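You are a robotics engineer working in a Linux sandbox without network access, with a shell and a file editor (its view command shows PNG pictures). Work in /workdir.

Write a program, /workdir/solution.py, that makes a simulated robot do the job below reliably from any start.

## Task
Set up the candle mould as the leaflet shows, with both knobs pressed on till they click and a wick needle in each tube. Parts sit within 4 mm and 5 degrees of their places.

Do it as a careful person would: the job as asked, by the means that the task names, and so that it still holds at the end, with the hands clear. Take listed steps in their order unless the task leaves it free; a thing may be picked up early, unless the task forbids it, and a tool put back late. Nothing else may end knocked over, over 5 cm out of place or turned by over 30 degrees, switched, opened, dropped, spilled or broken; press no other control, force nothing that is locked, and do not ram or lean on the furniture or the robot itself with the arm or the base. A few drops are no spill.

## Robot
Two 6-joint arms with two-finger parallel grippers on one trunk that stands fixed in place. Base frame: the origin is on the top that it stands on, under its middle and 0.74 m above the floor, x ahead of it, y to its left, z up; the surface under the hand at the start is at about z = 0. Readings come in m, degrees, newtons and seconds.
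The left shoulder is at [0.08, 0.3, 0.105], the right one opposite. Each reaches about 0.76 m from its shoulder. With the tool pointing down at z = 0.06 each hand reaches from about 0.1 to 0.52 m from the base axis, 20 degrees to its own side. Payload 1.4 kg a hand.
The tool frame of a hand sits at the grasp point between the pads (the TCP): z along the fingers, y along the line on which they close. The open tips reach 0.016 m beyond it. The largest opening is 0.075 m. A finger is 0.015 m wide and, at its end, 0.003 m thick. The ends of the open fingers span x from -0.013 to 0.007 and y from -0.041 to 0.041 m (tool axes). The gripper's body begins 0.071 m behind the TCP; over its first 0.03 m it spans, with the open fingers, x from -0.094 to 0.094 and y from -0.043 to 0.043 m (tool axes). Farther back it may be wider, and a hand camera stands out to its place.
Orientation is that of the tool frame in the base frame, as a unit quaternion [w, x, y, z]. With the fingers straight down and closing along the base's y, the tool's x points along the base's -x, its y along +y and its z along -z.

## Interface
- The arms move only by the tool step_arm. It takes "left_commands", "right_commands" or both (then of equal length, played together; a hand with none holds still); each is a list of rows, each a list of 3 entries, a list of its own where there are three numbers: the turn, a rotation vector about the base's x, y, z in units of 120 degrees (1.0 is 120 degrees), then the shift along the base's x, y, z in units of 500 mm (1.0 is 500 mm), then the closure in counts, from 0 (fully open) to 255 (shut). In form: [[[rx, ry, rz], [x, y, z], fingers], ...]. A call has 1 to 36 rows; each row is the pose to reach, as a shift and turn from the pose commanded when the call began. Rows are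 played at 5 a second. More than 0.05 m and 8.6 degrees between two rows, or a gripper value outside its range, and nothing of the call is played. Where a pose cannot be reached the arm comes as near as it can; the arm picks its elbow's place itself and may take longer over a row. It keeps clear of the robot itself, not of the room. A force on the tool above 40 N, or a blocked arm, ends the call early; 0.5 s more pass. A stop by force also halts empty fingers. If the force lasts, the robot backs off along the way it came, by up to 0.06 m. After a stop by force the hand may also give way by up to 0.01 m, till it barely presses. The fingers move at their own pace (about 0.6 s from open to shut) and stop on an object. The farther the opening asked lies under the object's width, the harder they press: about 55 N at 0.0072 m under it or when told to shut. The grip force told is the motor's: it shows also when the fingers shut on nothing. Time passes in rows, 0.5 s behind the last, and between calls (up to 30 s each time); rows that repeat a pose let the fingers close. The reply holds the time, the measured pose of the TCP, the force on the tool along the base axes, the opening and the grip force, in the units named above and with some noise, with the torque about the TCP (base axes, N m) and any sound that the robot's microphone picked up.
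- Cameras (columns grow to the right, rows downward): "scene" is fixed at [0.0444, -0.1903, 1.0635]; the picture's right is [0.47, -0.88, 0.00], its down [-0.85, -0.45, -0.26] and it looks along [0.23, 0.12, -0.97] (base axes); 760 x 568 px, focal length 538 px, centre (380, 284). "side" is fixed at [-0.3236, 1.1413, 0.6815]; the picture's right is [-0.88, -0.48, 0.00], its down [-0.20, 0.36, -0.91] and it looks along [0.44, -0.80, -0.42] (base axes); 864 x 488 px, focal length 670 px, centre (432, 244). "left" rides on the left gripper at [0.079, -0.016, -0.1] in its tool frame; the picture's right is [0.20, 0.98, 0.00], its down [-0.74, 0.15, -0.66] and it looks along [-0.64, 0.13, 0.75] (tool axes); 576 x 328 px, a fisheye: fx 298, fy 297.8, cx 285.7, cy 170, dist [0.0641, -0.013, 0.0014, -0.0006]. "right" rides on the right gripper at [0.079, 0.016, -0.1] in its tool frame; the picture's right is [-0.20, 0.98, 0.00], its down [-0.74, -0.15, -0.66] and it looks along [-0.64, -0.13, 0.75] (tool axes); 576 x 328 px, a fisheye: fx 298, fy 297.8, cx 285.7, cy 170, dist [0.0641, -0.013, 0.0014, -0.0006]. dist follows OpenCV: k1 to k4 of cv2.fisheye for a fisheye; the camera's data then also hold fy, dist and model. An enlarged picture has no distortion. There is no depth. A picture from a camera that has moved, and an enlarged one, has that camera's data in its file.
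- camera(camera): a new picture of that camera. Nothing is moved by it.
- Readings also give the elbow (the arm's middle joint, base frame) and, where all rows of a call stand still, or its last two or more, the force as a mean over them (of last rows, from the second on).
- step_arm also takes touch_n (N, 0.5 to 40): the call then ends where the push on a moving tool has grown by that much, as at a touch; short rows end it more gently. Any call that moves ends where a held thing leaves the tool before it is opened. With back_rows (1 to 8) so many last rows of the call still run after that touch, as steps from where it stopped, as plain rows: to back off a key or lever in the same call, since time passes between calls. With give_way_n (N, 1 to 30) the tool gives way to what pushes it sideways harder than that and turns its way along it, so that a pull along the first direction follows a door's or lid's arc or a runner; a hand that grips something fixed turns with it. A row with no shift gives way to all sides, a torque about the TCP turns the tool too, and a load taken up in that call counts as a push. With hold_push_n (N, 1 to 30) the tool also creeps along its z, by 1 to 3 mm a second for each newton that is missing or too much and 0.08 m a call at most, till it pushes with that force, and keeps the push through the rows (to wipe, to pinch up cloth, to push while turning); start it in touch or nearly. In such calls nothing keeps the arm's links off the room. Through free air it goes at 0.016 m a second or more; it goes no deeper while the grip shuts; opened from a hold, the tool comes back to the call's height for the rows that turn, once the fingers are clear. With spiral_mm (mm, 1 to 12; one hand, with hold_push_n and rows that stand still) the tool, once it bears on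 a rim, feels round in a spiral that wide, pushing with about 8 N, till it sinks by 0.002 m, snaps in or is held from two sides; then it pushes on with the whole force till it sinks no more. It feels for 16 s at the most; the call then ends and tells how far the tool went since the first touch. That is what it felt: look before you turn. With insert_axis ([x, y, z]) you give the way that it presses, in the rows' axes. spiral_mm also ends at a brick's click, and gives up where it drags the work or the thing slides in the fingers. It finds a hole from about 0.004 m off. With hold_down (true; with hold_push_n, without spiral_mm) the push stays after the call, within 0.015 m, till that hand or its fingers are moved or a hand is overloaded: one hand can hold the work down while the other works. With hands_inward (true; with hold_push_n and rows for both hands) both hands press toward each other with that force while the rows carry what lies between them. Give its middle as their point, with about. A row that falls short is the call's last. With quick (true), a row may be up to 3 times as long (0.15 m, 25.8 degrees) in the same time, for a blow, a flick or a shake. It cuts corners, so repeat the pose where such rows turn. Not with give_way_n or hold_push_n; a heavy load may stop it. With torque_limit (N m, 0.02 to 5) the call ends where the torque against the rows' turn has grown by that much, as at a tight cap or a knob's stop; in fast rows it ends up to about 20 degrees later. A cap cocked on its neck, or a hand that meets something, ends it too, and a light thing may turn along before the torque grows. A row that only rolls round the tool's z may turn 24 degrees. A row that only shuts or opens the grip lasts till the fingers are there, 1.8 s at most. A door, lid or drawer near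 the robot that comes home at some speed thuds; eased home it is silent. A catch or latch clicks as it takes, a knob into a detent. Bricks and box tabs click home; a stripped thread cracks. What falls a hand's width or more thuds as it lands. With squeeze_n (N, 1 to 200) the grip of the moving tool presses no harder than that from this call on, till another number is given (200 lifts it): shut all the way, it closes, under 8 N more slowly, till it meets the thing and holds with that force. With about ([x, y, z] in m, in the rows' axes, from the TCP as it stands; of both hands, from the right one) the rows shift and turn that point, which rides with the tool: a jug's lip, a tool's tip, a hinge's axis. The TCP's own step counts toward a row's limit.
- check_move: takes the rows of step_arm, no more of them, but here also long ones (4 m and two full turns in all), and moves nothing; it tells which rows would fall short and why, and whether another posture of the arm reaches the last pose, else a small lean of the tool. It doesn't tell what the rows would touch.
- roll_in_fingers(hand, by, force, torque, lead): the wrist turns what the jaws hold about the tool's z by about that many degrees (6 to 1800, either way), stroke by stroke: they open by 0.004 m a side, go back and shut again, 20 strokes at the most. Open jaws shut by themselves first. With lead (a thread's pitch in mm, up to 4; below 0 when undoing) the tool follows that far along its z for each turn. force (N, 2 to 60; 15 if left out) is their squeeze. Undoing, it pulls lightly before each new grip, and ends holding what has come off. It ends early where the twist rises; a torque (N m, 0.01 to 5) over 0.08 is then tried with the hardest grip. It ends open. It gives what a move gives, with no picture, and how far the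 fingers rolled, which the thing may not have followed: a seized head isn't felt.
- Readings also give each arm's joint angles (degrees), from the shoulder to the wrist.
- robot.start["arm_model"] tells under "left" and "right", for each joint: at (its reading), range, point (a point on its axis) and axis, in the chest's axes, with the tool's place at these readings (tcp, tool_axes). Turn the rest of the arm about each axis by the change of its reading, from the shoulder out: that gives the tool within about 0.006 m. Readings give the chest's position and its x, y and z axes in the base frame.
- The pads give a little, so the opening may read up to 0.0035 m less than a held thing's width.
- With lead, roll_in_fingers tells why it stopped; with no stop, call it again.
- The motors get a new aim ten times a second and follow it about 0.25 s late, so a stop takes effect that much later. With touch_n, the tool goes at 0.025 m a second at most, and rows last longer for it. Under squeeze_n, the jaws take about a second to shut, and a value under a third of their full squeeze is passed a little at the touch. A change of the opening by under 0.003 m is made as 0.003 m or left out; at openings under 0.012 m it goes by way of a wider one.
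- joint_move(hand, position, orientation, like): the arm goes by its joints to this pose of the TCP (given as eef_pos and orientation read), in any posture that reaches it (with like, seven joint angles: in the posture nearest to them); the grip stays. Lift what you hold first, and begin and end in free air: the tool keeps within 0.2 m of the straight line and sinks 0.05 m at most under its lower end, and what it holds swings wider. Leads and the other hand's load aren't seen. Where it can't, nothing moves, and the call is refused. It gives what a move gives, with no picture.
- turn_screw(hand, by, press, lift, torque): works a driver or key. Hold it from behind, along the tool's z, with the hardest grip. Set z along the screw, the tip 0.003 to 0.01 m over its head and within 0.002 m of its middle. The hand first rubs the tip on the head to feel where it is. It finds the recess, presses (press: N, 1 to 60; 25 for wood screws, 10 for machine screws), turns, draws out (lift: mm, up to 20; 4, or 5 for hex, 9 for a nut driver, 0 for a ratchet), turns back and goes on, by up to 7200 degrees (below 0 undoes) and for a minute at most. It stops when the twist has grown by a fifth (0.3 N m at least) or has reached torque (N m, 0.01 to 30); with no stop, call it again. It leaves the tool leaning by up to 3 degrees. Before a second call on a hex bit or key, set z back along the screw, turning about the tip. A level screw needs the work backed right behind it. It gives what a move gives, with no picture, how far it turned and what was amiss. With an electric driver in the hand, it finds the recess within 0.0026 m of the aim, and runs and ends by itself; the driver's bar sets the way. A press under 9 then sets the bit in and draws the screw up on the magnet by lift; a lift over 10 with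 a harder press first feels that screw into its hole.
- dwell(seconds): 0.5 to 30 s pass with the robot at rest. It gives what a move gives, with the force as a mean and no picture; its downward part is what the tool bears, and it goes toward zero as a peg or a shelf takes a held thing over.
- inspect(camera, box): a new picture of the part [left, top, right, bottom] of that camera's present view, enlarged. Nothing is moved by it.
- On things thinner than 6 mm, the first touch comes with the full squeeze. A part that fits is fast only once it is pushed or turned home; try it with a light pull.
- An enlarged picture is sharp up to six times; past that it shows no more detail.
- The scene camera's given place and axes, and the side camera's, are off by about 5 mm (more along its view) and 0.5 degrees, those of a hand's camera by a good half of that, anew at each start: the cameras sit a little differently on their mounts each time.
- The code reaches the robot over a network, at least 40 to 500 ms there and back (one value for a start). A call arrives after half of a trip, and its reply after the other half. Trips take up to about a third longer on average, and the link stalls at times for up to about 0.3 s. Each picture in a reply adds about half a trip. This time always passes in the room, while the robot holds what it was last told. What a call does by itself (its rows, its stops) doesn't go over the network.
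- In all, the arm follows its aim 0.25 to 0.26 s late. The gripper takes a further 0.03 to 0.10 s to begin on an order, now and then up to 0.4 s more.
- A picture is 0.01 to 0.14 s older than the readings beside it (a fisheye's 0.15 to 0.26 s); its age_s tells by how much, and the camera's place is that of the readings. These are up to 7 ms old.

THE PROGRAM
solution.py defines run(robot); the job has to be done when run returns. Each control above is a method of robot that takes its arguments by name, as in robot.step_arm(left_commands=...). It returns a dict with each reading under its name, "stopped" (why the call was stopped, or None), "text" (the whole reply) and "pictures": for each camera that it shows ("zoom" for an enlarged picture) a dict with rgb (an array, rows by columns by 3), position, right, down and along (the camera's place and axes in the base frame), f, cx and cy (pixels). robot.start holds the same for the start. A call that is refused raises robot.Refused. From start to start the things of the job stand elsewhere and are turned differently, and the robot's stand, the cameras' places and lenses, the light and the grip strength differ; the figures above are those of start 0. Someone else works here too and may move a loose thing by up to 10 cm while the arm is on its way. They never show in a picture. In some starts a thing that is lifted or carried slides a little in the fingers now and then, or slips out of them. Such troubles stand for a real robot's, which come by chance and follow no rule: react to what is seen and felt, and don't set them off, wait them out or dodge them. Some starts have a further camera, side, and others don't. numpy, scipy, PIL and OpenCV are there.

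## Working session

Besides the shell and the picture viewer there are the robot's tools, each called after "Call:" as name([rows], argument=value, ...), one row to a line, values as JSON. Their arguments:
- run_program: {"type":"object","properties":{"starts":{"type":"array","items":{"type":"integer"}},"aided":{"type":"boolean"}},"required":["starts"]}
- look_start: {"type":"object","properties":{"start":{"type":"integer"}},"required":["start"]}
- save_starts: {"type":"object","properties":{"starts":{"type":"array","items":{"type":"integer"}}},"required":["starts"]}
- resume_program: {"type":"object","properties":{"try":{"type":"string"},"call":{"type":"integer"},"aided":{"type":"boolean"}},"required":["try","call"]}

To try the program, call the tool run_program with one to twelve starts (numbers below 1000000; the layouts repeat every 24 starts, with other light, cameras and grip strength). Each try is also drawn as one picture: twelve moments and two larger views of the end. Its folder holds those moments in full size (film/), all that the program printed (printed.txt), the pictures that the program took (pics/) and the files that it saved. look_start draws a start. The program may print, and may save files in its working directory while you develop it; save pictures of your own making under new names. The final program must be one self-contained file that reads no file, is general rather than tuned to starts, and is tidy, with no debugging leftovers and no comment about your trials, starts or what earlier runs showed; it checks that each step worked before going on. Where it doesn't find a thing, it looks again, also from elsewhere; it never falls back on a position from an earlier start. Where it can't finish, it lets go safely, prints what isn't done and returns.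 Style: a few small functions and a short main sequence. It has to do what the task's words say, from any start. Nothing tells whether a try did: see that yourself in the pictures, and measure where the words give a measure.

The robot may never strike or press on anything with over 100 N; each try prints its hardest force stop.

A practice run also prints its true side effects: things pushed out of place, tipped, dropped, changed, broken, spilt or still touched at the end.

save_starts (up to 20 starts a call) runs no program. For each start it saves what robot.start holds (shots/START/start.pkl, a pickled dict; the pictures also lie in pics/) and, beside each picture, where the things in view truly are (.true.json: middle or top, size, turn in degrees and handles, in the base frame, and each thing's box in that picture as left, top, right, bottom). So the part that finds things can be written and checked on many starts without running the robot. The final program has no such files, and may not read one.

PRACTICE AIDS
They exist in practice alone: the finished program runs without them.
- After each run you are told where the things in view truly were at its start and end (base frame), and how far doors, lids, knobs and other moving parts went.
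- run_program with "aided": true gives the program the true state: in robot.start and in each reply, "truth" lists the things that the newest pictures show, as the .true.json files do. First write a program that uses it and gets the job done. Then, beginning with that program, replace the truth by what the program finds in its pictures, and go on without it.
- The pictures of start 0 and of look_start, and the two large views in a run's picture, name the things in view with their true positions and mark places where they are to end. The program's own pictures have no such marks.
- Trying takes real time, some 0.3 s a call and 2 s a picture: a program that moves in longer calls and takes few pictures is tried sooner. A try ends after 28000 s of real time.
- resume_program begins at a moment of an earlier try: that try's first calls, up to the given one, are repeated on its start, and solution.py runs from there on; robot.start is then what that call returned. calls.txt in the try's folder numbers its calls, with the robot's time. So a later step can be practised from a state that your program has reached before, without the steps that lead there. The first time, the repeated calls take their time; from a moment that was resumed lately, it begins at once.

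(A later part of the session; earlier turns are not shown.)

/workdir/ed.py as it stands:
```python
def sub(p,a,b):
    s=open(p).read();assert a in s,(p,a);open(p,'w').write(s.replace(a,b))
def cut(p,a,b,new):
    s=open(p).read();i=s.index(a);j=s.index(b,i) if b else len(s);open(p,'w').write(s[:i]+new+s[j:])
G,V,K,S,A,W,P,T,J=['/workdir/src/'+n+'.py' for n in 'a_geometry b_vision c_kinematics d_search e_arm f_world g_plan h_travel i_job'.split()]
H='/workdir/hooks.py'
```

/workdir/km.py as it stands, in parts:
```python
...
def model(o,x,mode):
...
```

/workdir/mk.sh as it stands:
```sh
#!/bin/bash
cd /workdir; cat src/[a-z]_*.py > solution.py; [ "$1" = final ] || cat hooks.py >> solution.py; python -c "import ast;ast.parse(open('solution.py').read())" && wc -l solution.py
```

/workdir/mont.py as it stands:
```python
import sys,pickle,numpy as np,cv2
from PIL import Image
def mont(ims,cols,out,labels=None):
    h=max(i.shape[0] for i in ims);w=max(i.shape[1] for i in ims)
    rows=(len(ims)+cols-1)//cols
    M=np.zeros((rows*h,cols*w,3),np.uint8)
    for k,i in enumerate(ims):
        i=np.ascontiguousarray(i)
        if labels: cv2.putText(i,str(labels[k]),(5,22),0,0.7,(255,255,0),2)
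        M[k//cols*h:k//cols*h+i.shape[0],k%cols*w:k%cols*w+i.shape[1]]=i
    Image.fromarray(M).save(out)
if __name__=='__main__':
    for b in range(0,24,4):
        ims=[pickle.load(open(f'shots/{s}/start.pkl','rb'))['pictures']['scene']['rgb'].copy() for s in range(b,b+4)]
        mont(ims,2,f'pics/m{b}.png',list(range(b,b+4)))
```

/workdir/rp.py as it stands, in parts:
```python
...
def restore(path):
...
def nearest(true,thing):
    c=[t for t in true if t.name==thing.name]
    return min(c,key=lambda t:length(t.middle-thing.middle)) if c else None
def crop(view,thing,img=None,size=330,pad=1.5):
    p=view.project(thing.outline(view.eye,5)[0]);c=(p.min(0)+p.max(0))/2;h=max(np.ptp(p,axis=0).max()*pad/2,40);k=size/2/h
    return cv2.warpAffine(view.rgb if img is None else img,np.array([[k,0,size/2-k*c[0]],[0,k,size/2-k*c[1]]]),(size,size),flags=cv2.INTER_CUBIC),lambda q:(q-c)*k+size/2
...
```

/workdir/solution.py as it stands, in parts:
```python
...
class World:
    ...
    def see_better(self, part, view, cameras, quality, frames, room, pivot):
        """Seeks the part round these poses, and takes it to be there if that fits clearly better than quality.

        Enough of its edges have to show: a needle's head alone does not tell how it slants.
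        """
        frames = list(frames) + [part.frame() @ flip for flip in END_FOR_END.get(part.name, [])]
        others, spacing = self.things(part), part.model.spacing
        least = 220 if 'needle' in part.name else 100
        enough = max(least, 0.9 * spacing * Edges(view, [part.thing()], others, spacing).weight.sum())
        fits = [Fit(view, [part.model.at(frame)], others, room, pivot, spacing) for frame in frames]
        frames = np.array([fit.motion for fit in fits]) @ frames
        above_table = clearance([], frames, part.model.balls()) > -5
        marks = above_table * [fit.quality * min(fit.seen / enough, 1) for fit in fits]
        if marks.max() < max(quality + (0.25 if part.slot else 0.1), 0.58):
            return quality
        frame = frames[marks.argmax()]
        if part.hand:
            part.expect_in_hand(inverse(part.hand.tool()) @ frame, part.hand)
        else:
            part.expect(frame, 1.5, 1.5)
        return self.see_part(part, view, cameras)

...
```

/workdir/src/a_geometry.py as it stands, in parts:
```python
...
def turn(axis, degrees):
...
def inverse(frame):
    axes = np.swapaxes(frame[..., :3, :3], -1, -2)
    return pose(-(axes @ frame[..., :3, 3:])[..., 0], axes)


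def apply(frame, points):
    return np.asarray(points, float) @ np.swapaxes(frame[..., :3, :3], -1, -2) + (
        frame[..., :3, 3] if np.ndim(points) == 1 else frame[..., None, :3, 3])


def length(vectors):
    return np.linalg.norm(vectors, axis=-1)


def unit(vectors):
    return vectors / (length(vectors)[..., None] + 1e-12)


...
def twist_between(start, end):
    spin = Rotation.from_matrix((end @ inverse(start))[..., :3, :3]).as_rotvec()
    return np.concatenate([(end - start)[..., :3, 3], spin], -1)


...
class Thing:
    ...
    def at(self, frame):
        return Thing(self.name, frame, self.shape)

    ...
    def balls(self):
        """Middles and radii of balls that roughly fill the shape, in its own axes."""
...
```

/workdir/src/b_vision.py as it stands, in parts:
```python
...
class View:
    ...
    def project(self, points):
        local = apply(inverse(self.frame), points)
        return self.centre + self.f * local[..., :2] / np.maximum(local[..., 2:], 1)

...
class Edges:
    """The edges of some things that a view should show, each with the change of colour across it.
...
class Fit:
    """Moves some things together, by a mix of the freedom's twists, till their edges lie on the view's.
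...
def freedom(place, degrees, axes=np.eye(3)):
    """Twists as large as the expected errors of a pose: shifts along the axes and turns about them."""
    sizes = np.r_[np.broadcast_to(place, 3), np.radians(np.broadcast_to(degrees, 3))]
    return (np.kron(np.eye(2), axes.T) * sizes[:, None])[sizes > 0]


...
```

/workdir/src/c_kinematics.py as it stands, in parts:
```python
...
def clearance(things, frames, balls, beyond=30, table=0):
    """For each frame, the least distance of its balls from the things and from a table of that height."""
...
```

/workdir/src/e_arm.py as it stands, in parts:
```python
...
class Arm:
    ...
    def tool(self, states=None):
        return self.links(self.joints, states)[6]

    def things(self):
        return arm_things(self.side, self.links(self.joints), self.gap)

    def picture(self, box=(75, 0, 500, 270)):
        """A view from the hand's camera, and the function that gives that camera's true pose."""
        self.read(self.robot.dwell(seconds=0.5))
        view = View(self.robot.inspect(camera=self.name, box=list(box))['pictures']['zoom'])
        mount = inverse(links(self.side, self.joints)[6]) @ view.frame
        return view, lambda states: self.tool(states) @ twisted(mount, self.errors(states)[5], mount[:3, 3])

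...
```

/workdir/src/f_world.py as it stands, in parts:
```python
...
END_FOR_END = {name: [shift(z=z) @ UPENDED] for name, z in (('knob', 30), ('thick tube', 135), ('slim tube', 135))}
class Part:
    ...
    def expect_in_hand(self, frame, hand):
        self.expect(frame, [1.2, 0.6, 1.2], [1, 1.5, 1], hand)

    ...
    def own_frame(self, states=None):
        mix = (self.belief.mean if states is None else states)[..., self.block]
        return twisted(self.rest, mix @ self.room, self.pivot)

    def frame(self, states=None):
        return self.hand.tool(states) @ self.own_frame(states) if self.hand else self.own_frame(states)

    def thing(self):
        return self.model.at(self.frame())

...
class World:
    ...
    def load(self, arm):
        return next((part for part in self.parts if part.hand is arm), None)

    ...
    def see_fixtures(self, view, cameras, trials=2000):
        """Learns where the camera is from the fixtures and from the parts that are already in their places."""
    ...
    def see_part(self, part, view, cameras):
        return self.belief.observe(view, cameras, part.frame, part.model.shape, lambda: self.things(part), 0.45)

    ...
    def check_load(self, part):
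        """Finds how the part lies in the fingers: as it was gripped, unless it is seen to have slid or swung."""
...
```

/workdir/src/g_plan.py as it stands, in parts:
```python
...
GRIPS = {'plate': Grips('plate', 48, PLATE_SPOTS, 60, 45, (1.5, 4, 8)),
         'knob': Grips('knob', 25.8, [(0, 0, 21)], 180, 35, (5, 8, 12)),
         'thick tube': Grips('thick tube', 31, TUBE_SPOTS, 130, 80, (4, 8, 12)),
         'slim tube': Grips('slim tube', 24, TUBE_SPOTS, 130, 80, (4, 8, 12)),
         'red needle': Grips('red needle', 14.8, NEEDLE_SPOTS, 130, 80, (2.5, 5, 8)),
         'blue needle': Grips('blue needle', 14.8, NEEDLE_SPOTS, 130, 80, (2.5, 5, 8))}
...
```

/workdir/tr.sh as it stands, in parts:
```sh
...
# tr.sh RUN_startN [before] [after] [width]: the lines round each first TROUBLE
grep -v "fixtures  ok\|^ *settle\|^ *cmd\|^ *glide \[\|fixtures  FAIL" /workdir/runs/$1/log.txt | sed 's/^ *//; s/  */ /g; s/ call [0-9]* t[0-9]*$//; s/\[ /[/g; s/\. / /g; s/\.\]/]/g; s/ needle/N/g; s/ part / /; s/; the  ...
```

```bash
cd /workdir && awk '/carry  red needle/{f=1} f' runs/044_start1105/log.txt | grep -v "fixtures  ok\|^ *settle\|^ *cmd\|^ *glide \[" | sed 's/^ *//; s/  */ /g; s/ call [0-9]* t[0-9]*$//; s/\[ /[/g; s/\. / /g; s/\.\]/]/g; s/ needle/N/g; s/ part / /' | uniq | cut -c1-165 | awk 'NR<=32 || /carry|TROUBLE|held|spot_aside/ || (NR>105 && NR<150)'
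```

```text
> carry redN[-40 -431 11] move(right cost 1.8 lean 90 at [8 0 99])to[0 24 97]
> take redN[-40 -431 11] move(right cost 1.8 lean 90 at [8 0 99])to[0 24 97]
v76 redN ok q0.85 len512 moved [1.6 0 -1.2] [-0.1 -0.7 -0.2] err [-0.4 0.3 -1 ] true [-38 -431 11] yaw 80.0 tilt 80
v77 redN ok q0.84 len501 moved [0.1 -0.2 -0.2] [-0 0 -0] err [-0.1 0.3 -1.3] true [-38 -431 11] yaw 80.0 tilt 80
v78 redN ok q0.84 len458 moved [-0.5 -1.5 0.6] [-0.1 0.8 1.7] err [-0.3 0.1 -0.6] true [-38 -432 67] yaw 81.0 tilt 81
> spot_aside redN[-1 18 194]
TROUBLE there is no free place
> spot_aside redN[-1 18 194]
TROUBLE there is no free place
> let_go left
> let_go right
glide held [0 0 -238.4] off [0.4 -2.9 152.4] [-0.3 -0.4 -0.5] F [-0.5 1 -1.3] gap 14.5 lead 1.0 call 623
> look_round
> survey
> move_home to[0 24 97]
> carry redN[-1 15 108] move(right cost 0.9 lean 30 at [7.2 0 109.5])to[0 24 97]
> take redN[-1 15 108] move(right cost 0.9 lean 30 at [7.2 0 109.5])to[0 24 97]
v80 redN ok q0.66 len356 moved [-1.5 -1.3 -1 ] [0.3 -0.4 0 ] err [-0.3 0 1.3] true [-2 14 106] yaw 101.0 tilt 0
v81 redN ok q0.69 len388 moved [0.4 0.4 -0.3] [0.5 -0.4 0 ] err [0 0.5 1.1] true [-2 14 106] yaw 101.0 tilt 0
> put redN[-2 15 187] to[0 24 97]
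v82 redN ok q0.65 len458 moved [-0.7 -0.3 -0.5] [-0.8 1.3 -0 ] err [-1 0.1 0.7] true [-2 14 186] yaw 100.0 tilt 0
> lower redN[0 24 192]
v83 redN ok q0.71 len455 moved [-0.8 -0.2 -0.7] [-0.8 1.4 -0 ] err [-1.3 -0.3 0.1] true [1 25 191] yaw 95.0 tilt 1
> line_up redN[-0 25 191] 0 2
v84 redN ok q0.71 len456 moved [-0.5 0 -0.4] [-0.8 1.3 0 ] err [-0.8 0.1 -0.1] true [0 24 187] yaw 95.0 tilt 1
> line_up redN[-1 24 187] 76 1
v85 redN ok q0.67 len325 moved [-0.3 0.5 -0.1] [0.1 0.3 0 ] err [-0.7 0.7 0.3] true [2 22 111] yaw 95.0 tilt 0
v86 redN ok q0.68 len322 moved [0 0.3 -0.2] [-0.1 0.4 -0 ] err [-0.1 0.1 0.1] true [1 24 111] yaw 95.0 tilt 1
> slide_down right 154.3 4
glide held [0 0 -8.6] off [0.4 1 7.7] [0.3 -0.5 0 ] F [-0.9 -1.2 -0.5] gap 14.2 lead 0.4 call 690
= True z 155.0
> release redN[1 26 98] to[0 24 97]
> carry redN[-148 -327 10] move(right cost 5.6 lean -70 at [-9.7 0 106.6])to[-161 240 11]
glide held [0 0 -11] off [1.9 0.4 7.8] [0.6 0 -0.1] F [-0.5 -1.6 0.9] gap 14.2 lead 0.8 call 737
> carry redN[-161 240 11] move(left cost 2.0 lean 80 at [11.2 0 100.9])to[0 -24 97]
glide held [0 0 -8.3] off [-1.3 -1.5 8.3] [-1.1 -0.3 -0.2] F [-0.3 0.7 0.5] gap 14.5 lead 0.9 call 798
> carry blueN[18 -291 61] move(right cost 1.3 lean 40 at [8.6 0 108.1])to[0 69 97]
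> spot_aside blueN[3 68 193]
glide held [0 0 -10.9] off [-0.1 -2 10.2] [0.3 -0.3 0.1] F [0.1 -1.5 -1.6] gap 14.5 lead 0.9 call 848
TROUBLE the blueN is not seen where it was put
> carry blueN[15 -227 61] move(right cost 1.3 lean 40 at [8.6 0 108.1])to[0 69 97]
> line_up blueN[-1 69 187] 76 1
v113 blueN ok q0.62 len274 moved [0.2 0.7 0.4] [0.8 -0.2 -0 ] err [-0.2 1.4 -0.1] true [0 68 110] yaw 60.0 tilt 0
> slide_down right 149.9 4
** new place slim mould tube [332 -29 69] tilt 2 nearest old 3
glide held [0 0 -10.6] off [-0.2 0.1 6.8] [0.2 -0 0.1] F [-1.7 -0.5 -1.3] gap 14.5 lead 0.6 call 918
= True z 149.7
> release blueN[1 70 97] to[0 69 97]
v114 blueN ok q0.80 len272 moved [-0 -0.5 0.3] [0.1 0 -0 ] err [-1 -0.5 0.3] true [1 69 97] yaw 60.0 tilt 0
> move_home to[0 -69 97]
> carry blueN[-41 436 13] move(left cost 1.5 lean 60 at [10.5 0 104.8])to[0 -69 97]
> take blueN[-41 436 13] move(left cost 1.5 lean 60 at [10.5 0 104.8])to[0 -69 97]
v115 blueN ok q0.68 len422 moved [1.5 1.4 1.9] [1.5 -0.8 -0.5] err [1 0.4 1.4] true [-40 437 13] yaw 154.0 tilt 90
v116 blueN ok q0.71 len413 moved [0 0 -0.3] [0.5 -0.4 0.2] err [1 0.3 1.2] true [-40 437 13] yaw 154.0 tilt 90
> put blueN[-39 437 70] to[0 -69 97]
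v117 blueN ok q0.89 len348 moved [-0.8 -0.1 -0.1] [0.4 -0.2 1.2] err [0.2 0 1.1] true [-40 437 69] yaw 153.0 tilt 90
> lower blueN[13 -67 189]
v118 blueN ok q0.74 len407 moved [0.2 -1.7 0.5] [-0.8 0.6 -0 ] err [-0.8 -0.2 -0.1] true [14 -68 189] yaw -49.0 tilt 2
v118 blueN ok q0.85 len410 moved [0.2 -0.1 0 ] [-0.1 -0 -0 ] err [3.8 -2.9 0.5] true [14 -68 189] yaw -49.0 tilt 2
> line_up blueN[18 -71 190] 0 2
v119 blueN ok q0.83 len408 moved [0.2 -0.3 0.4] [-0.1 -0.2 -0 ] err [3 -3.2 0.4] true [-2 -68 188] yaw -51.0 tilt 2
v120 blueN ok q0.81 len411 moved [0 -0.7 0.2] [-0.2 -0.1 0 ] err [2.9 -2.4 1 ] true [-4 -68 186] yaw -51.0 tilt 2
> line_up blueN[-1 -70 187] 76 1
** new place slim mould tube [331 -170 69] tilt 1 nearest old 2
glide held [1 1.3 -76 ] off [-2.8 1.4 72.6] [-0.3 0.1 -0.1] F [-0.8 2 -0.4] gap 14.5 lead 1.4 call 965
TROUBLE the blueN is held up
> put blueN[-4 -67 195] to[0 -69 97]
v121 blueN ok q0.80 len408 moved [-0.9 0.4 0.4] [0.9 0.9 -0 ] err [3.4 -2.7 0.3] true [-8 -63 195] yaw -51.0 tilt 4
> lower blueN[0 -71 190]
v122 blueN ok q0.74 len405 moved [-0.1 -0.4 0.5] [-0.2 0.3 0 ] err [5.3 -1.3 0.9] true [-4 -70 189] yaw -27.0 tilt 3
> line_up blueN[1 -71 190] 0 2
v123 blueN ok q0.70 len413 moved [0.1 -0.4 0.2] [-0 0.2 0 ] err [5.9 -1.4 0.4] true [-6 -68 187] yaw -27.0 tilt 3
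> line_up blueN[-0 -69 187] 76 1
glide held [0.3 0.4 -76.3] off [0.2 -0.7 76.8] [-0.5 -0.5 0.1] F [0.2 1.8 -1.5] gap 14.5 lead 1.9 call 978
TROUBLE the blueN is held up
> put blueN[1 -70 197] to[0 -69 97]
v124 blueN ok q0.66 len403 moved [-1.2 0.3 0.4] [0.4 1.2 -0 ] err [5.6 -1.2 -0.1] true [-7 -69 197] yaw -27.0 tilt 5
> lower blueN[-6 -67 187]
v125 blueN ok q0.77 len409 moved [0.9 1.8 -0 ] [1.2 -0.6 0 ] err [1 -6.5 -0.1] true [-6 -60 186] yaw -92.0 tilt 5
> line_up blueN[-5 -67 186] 0 2
v126 blueN ok q0.76 len409 moved [0.7 1.5 0.4] [1.3 -0.7 0 ] err [0.9 -5.8 -0.2] true [-1 -63 187] yaw -92.0 tilt 4
> line_up blueN[-0 -69 187] 76 1
v127 blueN ok q0.61 len214 moved [0.6 0.5 0 ] [0.4 -0.3 0 ] err [0.4 -6.3 -0.1] true [-1 -64 112] yaw -92.0 tilt 3
v128 blueN ok q0.67 len200 moved [0.6 0.6 0.5] [0.7 -0.4 0 ] err [0.3 -5.6 -0.2] true [-1 -64 112] yaw -93.0 tilt 4
v129 blueN ok q0.60 len183 moved [0.6 0.5 0.3] [0.3 -0.2 -0 ] err [0.4 -5.7 0.7] true [-1 -64 109] yaw -92.0 tilt 3
glide held [0 0 -10.8] off [0.4 0.3 7.5] [-0.2 -0.1 -0.1] F [-0.5 -0.7 0.7] gap 14.5 lead 0.8 call 1022
```

```bash
cd /workdir && cat > t_eo.py <<'E'
import sys
from rp import *
from mont import mont
ims=[];labs=[]
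run=sys.argv[1]
for n in map(int,sys.argv[2:]):
        name,w,args,true=restore('/workdir/runs/%s/d%03d.pkl'%(run,n))
        part=args[0];arm=part.hand
        before=part.own_frame()
        tape=list(w.robot.tape)
        w.check_load(part)
        w.robot.tape=tape
        view,cams=arm.picture(); view.frame=cams(w.belief.mean)
        t=nearest(true,part.thing())
        print(n,'before',twist_between(part.own_frame(),before)[:3].round(1),np.degrees(twist_between(part.own_frame(),before)[3:]).round(1),'head in tool',apply(part.own_frame(),[0,0,101]).round(1),'true head',apply(inverse(arm.tool())@t.frame,[0,0,101]).round(1),'tip',apply(part.own_frame(),[0,0,0]).round(1),'true tip',apply(inverse(arm.tool())@t.frame,[0,0,0]).round(1))
        im,m=crop(view,part.thing(),size=520,pad=1.3)
        ims.append(im.copy());labs.append('%s %d'%(run[-4:],n))
        for th,c in ((part.thing(),(255,255,0)),(part.model.at(arm.tool()@before),(0,255,0))):
            i2=im.copy()
            e=Edges(view,[th],w.things(part),1.5)
            for p in m(view.project(e.points)): cv2.circle(i2,tuple(np.round(p*16).astype(int).tolist()),14,c,-1,cv2.LINE_AA,4)
            ims.append(i2);labs.append('')
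mont(ims,3,'pics/v.png',labs)
E
python t_eo.py 044_start1105 117 118 123
```

```text
117 before [0.2 1.8 0.5] [-0.6 -0.4  1. ] head in tool [-3.   0.3 10.2] true head [77.7 -1.3 57.2] tip [84.8 -1.8 60.1] true tip [-10.2  -2.3   7.5]
118 before [ 4.3 -0.3 -6.2] [0.3 1.3 0. ] head in tool [-6.2  0.4 14.5] true head [-3.5 -0.4 10.7] tip [80.5 -1.5 66.3] true tip [84.2 -2.  60.7]
123 before [-0.1 -0.3 -0.4] [ 0.1  0.1 -0.2] head in tool [-6.5  0.1 14.5] true head [-2.4 -2.8  8.4] tip [80.4 -1.8 66. ] true tip [84.1  0.3 60.4]
```

View /workdir/pics/v.png

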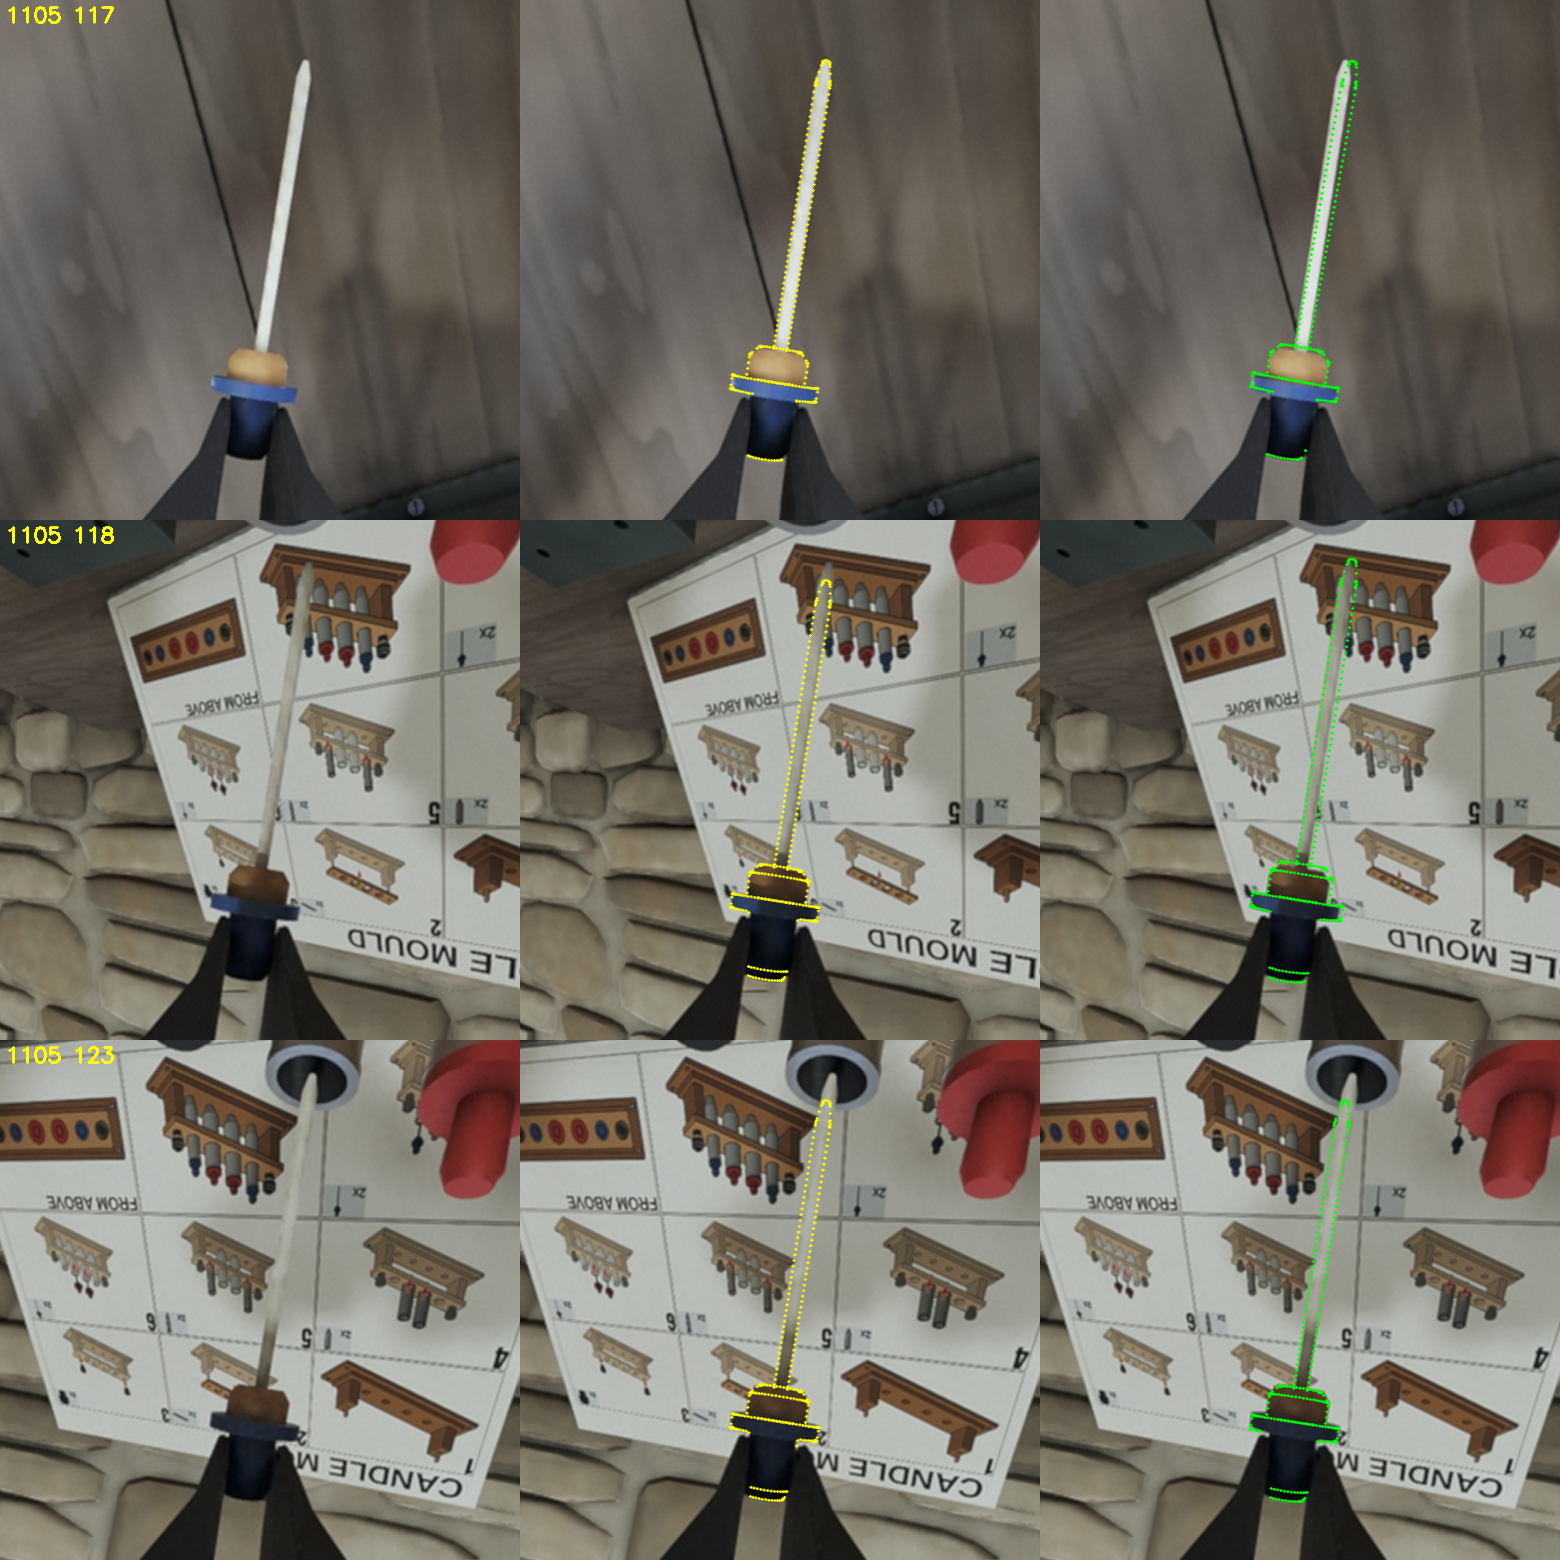

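```bash
cd /workdir && cat > t_margin.py <<'E'
import sys,os
os.environ['OMP_NUM_THREADS']='1'
from rp import *
cv2.setNumThreads(1)
def one(f):
    try:
        d=pickle.load(open(f,'rb'))
        if d['name']!='check_load': return None
        name,w,args,true=restore(f);part=args[0];arm=part.hand
        t=nearest(true,part.thing())
        if t is None or length(t.middle-part.thing().middle)>70: return None
        view,cameras=arm.picture();w.see_fixtures(view,cameras)
        slid=length(apply(part.own_frame(),GRIPS[part.name].spots[0])-part.pivot)>4
        part.expect_in_hand(part.own_frame() if slid else part.rest,arm)
        q,tool=w.see_part(part,view,cameras),arm.tool();e0=length(part.thing().middle-t.middle);m0=part.thing().middle
        frames=tool@turn(1,[0] if q>0.65 else np.arange(-90,91,15))@part.rest
        room=freedom([8,0.5,8],[1,6,1],tool[:3,:3]);pivot=tool[:3,3]
        frames=list(frames)+[part.frame()@flip for flip in END_FOR_END.get(part.name,[])]
        others,spacing=w.things(part),part.model.spacing
        enough=max(220 if 'needle' in part.name else 100,0.9*spacing*Edges(view,[part.thing()],others,spacing).weight.sum())
        fits=[Fit(view,[part.model.at(fr)],others,room,pivot,spacing) for fr in frames]
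        frames=np.array([x.motion for x in fits])@frames
        marks=(clearance([],frames,part.model.balls())>-5)*[x.quality*min(x.seen/enough,1) for x in fits]
        m1=part.model.at(frames[marks.argmax()]).middle
        sight=unit(m0-view.eye)
        return (f,part.name,q,marks.max(),e0,length(m1-t.middle),abs((m1-m0)@sight),length(np.cross(m1-m0,sight)))
    except Exception as e: return None
if __name__=='__main__':
    from multiprocessing import Pool
    F=sorted(glob.glob('runs/02[6-9]*/d*.pkl')+glob.glob('runs/03[0-7]*/d*.pkl')+glob.glob('runs/04*/d*.pkl'))
    R=[r for r in Pool(2).imap(one,F,8) if r]
    pickle.dump(R,open('margin.pkl','wb'));print(len(F),len(R))
E
time python t_margin.py
```

```text
Still running in the background as job /tmp/bash_jobs.1000/16a4434723cf (pid 28192).
```

```bash
cd /workdir && cat /tmp/bash_jobs.1000/16a4434723cf/stdout; python - <<'E'
import pickle,numpy as np
R=pickle.load(open('margin.pkl','rb'))
J=[r for r in R if r[3]>=max(r[2]+0.06,0.58)]
for r in sorted(J,key=lambda r:r[3]-r[2]):
    print('%-24s %-11s q %.2f -> %.2f (+%.2f) err %4.1f -> %4.1f depth %4.1f across %4.1f %s'%(r[0][5:-4],r[1],r[2],r[3],r[3]-r[2],r[4],r[5],r[6],r[7],'BAD' if r[5]>r[4]+2 else 'good' if r[4]>r[5]+2 else ''))
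print('missed:')
for r in R:
    if r not in J and r[4]>5 and '042_start10' not in r[0]: print('%-24s %-11s q %.2f -> %.2f err %4.1f -> %4.1f'%(r[0][5:-4],r[1],r[2],r[3],r[4],r[5]))
E
```

```text
4681 2653
044_start1111/d037       thick tube  q 0.82 -> 0.88 (+0.06) err  0.5 ->  0.5 depth  0.1 across  0.1 
043_start1047/d046       slim tube   q 0.78 -> 0.84 (+0.06) err  2.1 ->  3.4 depth  1.6 across  0.1 
030_start87/d065         red needle  q 0.63 -> 0.69 (+0.06) err  4.7 ->  9.2 depth  4.3 across  1.4 BAD
044_start1111/d051       slim tube   q 0.71 -> 0.78 (+0.06) err  0.7 ->  2.0 depth  2.1 across  0.5 
028_start74/d048         thick tube  q 0.88 -> 0.94 (+0.06) err  1.0 ->  1.7 depth  0.7 across  0.6 
026_start36/d033         thick tube  q 0.88 -> 0.94 (+0.07) err  0.9 ->  1.4 depth  0.7 across  0.3 
027_start58/d095         red needle  q 0.59 -> 0.66 (+0.07) err  1.1 ->  4.4 depth  3.1 across  1.1 BAD
028_start74/d046         thick tube  q 0.78 -> 0.86 (+0.08) err  0.6 ->  1.2 depth  1.0 across  0.7 
030_start85/d058         slim tube   q 0.70 -> 0.79 (+0.09) err  0.2 ->  1.9 depth  2.1 across  0.1 
042_start1048/d066       slim tube   q 0.83 -> 0.92 (+0.09) err  2.6 ->  1.1 depth  2.4 across  0.9 
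036_start109/d038        thick tube  q 0.73 -> 0.82 (+0.09) err  2.6 ->  4.6 depth  1.8 across  1.9 
044_start1111/d034       thick tube  q 0.78 -> 0.88 (+0.10) err  0.5 ->  0.7 depth  0.5 across  0.9 
028_start76/d056         thick tube  q 0.86 -> 0.95 (+0.10) err  1.7 ->  0.9 depth  0.5 across  1.0 
028_start72/d046         thick tube  q 0.76 -> 0.86 (+0.10) err  0.5 ->  4.9 depth  3.9 across  2.9 BAD
030_start87/d066         red needle  q 0.63 -> 0.72 (+0.10) err  4.9 ->  2.9 depth  2.0 across  0.5 good
043_start1112/d025       knob        q 0.59 -> 0.70 (+0.10) err  0.8 ->  3.5 depth  2.9 across  0.2 BAD
044_start1105/d118       blue needle q 0.74 -> 0.85 (+0.11) err  0.3 ->  5.5 depth  4.9 across  1.5 BAD
036_start109/d062        slim tube   q 0.70 -> 0.81 (+0.11) err  0.7 ->  3.4 depth  3.3 across  0.4 BAD
030_start84/d047         thick tube  q 0.82 -> 0.94 (+0.12) err  0.9 ->  1.3 depth  0.4 across  0.6 
027_start58/d050         thick tube  q 0.49 -> 0.64 (+0.14) err  2.4 -> 10.9 depth  8.0 across  3.4 BAD
044_start1122/d087       red needle  q 0.61 -> 0.77 (+0.16) err  4.0 ->  1.7 depth  2.3 across  0.5 good
027_start61/d081         slim tube   q 0.60 -> 0.76 (+0.16) err  9.7 ->  0.8 depth  8.7 across  4.8 good
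026_start38/d076         slim tube   q 0.70 -> 0.91 (+0.21) err  6.3 ->  1.0 depth  5.5 across  3.3 good
027_start61/d038         knob        q 0.51 -> 0.74 (+0.22) err  1.8 ->  2.4 depth  0.7 across  0.7 
026_start38/d049         thick tube  q 0.56 -> 0.79 (+0.23) err 19.8 ->  3.3 depth 16.1 across  6.0 good
028_start72/d035         thick tube  q 0.71 -> 0.99 (+0.28) err  0.9 ->  1.1 depth  1.4 across  0.1 
036_start100/d058        slim tube   q 0.50 -> 0.78 (+0.28) err 23.5 ->  2.3 depth 16.0 across 19.0 good
026_start30/d029         knob        q 0.59 -> 0.90 (+0.31) err 11.1 ->  0.7 depth 10.4 across  4.5 good
043_start1024/d080       red needle  q 0.47 -> 0.79 (+0.32) err  5.5 ->  4.2 depth  9.0 across  1.6 
027_start58/d051         thick tube  q 0.49 -> 0.87 (+0.39) err 10.0 ->  1.3 depth  8.4 across  3.3 good
028_start81/d085         red needle  q 0.00 -> 0.80 (+0.80) err 16.8 ->  1.4 depth 17.0 across  0.5 good
026_start33/d071         red needle  q 0.00 -> 0.86 (+0.86) err  1.6 ->  0.9 depth  0.1 across  1.0 
042_start1095/d059       slim tube   q 0.00 -> 0.88 (+0.88) err 21.8 ->  0.6 depth 11.6 across 17.9 good
036_start102/d039        thick tube  q 0.00 -> 0.89 (+0.89) err 46.4 ->  1.6 depth 45.6 across  9.6 good
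missed:
026_start30/d026         knob        q 0.80 -> 0.74 err  9.3 ->  7.8
026_start30/d027         knob        q 0.94 -> 0.88 err 11.4 -> 11.6
026_start30/d028         knob        q 0.94 -> 0.90 err 11.2 -> 11.7
026_start38/d048         thick tube  q 0.60 -> 0.51 err 17.5 -> 24.1
026_start38/d075         slim tube   q 0.92 -> 0.94 err  8.9 ->  1.4
026_start59/d089         red needle  q 0.66 -> 0.64 err  5.2 ->  4.0
026_start59/d092         red needle  q 0.68 -> 0.67 err  5.1 ->  5.4
030_start83/d041         thick tube  q 0.65 -> 0.69 err  5.6 ->  3.5
030_start83/d042         thick tube  q 0.57 -> 0.40 err  5.9 -> 25.1
042_start1119/d070       red needle  q 0.49 -> 0.39 err  5.4 ->  3.5
043_start1112/d077       red needle  q 0.00 -> 0.36 err 10.5 ->  6.3
043_start1112/d078       red needle  q 0.00 -> 0.41 err 10.1 -> 22.8
044_start1105/d119       blue needle q 0.83 -> 0.83 err  5.1 ->  5.4
044_start1105/d121       blue needle q 0.80 -> 0.78 err  5.2 ->  5.9
044_start1105/d122       blue needle q 0.74 -> 0.75 err  6.5 ->  7.2
044_start1105/d123       blue needle q 0.70 -> 0.56 err  7.1 ->  2.5
044_start1105/d124       blue needle q 0.66 -> 0.66 err  6.7 ->  6.2
044_start1105/d125       blue needle q 0.77 -> 0.76 err  6.8 ->  2.9
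044_start1105/d126       blue needle q 0.76 -> 0.77 err  6.1 ->  4.8
044_start1105/d127       blue needle q 0.61 -> 0.63 err  6.5 -> 17.8
044_start1105/d128       blue needle q 0.67 -> 0.40 err  5.8 -> 21.8
044_start1105/d129       blue needle q 0.60 -> 0.52 err  5.9 ->  2.4
```

```bash
cd /workdir && python - <<'E'
from ed import *
sub(W,"max(quality + (0.25 if part.slot else 0.1), 0.58)","max(quality + (0.25 if part.slot else 0.15 if part.hand else 0.1), 0.58)")
E
./mk.sh final; cp solution.py final_v8.py; cp -r src src_v8; diff final_v7.py solution.py; awk 'length>120' solution.py; python -m pyflakes solution.py 2>&1 | head; rm -f runs/02*/d*.pkl; df -h /workdir | tail -1
```

```text
1817 solution.py
6a7
> from itertools import takewhile
862c863
< WIDEST, MOST_LEAD = 75, 3.5
---
> WIDEST, MOST_LEAD = 75, np.array([3.5, 3.5, 3.5, 5.5, 3.5, 3.5])
1130c1131,1134
<         """Seeks the part round these poses, and takes it to be there if that fits clearly better than quality."""
---
>         """Seeks the part round these poses, and takes it to be there if that fits clearly better than quality.
> 
>         Enough of its edges have to show: a needle's head alone does not tell how it slants.
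>         """
1133c1137,1138
<         enough = max(100, 0.9 * spacing * Edges(view, [part.thing()], others, spacing).weight.sum())
---
>         least = 220 if 'needle' in part.name else 100
>         enough = max(least, 0.9 * spacing * Edges(view, [part.thing()], others, spacing).weight.sum())
1138c1143
<         if marks.max() < max(quality + (0.25 if part.slot else 0.1), 0.58):
---
>         if marks.max() < max(quality + (0.25 if part.slot else 0.15 if part.hand else 0.1), 0.58):
1247c1252
<     held by its shaft.
---
>     held by its shaft. blind marks the grips in which the fingers hide a needle's shaft from the camera.
1264a1270
>         self.blind = (self.tools[:, 2, 0] > 0.1) & ('needle' in name)
1297a1304
>     An upright needle has to be aimed, so a blind grip is dear for it.
1304d1310
<         self.rise = self.way_out[2]
1309c1315
<         level = (abs(tools[..., 2, 1]) < 0.55) & (tools[..., 2, 2] < 0.1) & (self.rise > 0)
---
>         level = (abs(tools[..., 2, 1]) < 0.55) & (tools[..., 2, 2] < 0.1) & self.way_out.any()
1311a1318,1319
>         if held is None and thing.axis[2] > 0.9:
>             costs[:, grips.blind] += 2 * DEAR
1318c1326
<         joints, margin = arm.solve(shift(z=np.linspace(0, self.rise, 4))[:, None] @ tools)
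---
>         joints, margin = arm.solve(pose(np.linspace(0, self.way_out, 4))[:, None] @ tools)
1342,1343c1350,1351
< def free_spots(name, things, count=60):
<     """The thing at places on the table that have room all round them."""
---
> def free_spots(name, things, stances=(), count=60):
>     """The thing, at rest or in one of the given stances, at places on the table that have room all round them."""
1345c1353
<     stances = [on_table(name, stance) for stance in LOOKS[name][1][:2 if name == 'knob' else 1]]
---
>     stances = [on_table(name, stance) for stance in stances or LOOKS[name][1][:2 if name == 'knob' else 1]]
1640c1648
<     tool = holds.tools[0, 0]
---
>     tool, height = holds.tools[0, 0], holds.way_out[2]
1645c1653
<     travel_to(world, arm, shift(z=holds.rise) @ tool)
---
>     travel_to(world, arm, shift(z=height) @ tool)
1652c1660
<         if not arm.rise(max(tool[2, 3] + holds.rise - arm.tool()[2, 3], 0), 6, 0.7, 20):
---
>         if not arm.rise(max(tool[2, 3] + height - arm.tool()[2, 3], 0), 6, 0.7, 20):
1664,1670c1672,1678
<     """A free place on the table where the part can be set down as it is held."""
<     things = world.things(part, *world.arms) + world.slots
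<     grip = inverse(part.own_frame())
<     options = [Holds([part.hand], spot, things, held=grip) for spot in free_spots(part.name, things)]
<     if not options:
<         raise Trouble('there is no free place')
<     return min(options, key=lambda holds: holds.cheapest).thing
---
>     """A free place on the table for the held part: at rest if the grip allows that, or else just as it hangs."""
>     things, grip = world.things(part, *world.arms) + world.slots, inverse(part.own_frame())
>     for stances in ([], [part.frame()]):
>         options = [Holds([part.hand], spot, things, held=grip) for spot in free_spots(part.name, things, stances)]
>         if any(holds.usable.any() for holds in options):
>             return min(options, key=lambda holds: holds.cheapest).thing
>     raise Trouble('there is no free place')
1727c1735
<     """Whether the part lies in the slot's way or would be much harder to take once the slot is filled."""
---
>     """Whether the part lies in the slot's way or would be much harder to take when its turn has come."""
1731c1739,1740
<     now, later = (Holds(world.arms, part.thing(), others).cheapest for others in (things, things + [slot]))
---
>     earlier = list(takewhile(lambda other: other.name != part.name, world.open_slots()))
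>     now, later = (Holds(world.arms, part.thing(), others).cheapest for others in (things, things + earlier))
python3.13: No module named pyflakes
/dev/vda        252G   14G   69G  17% /
```

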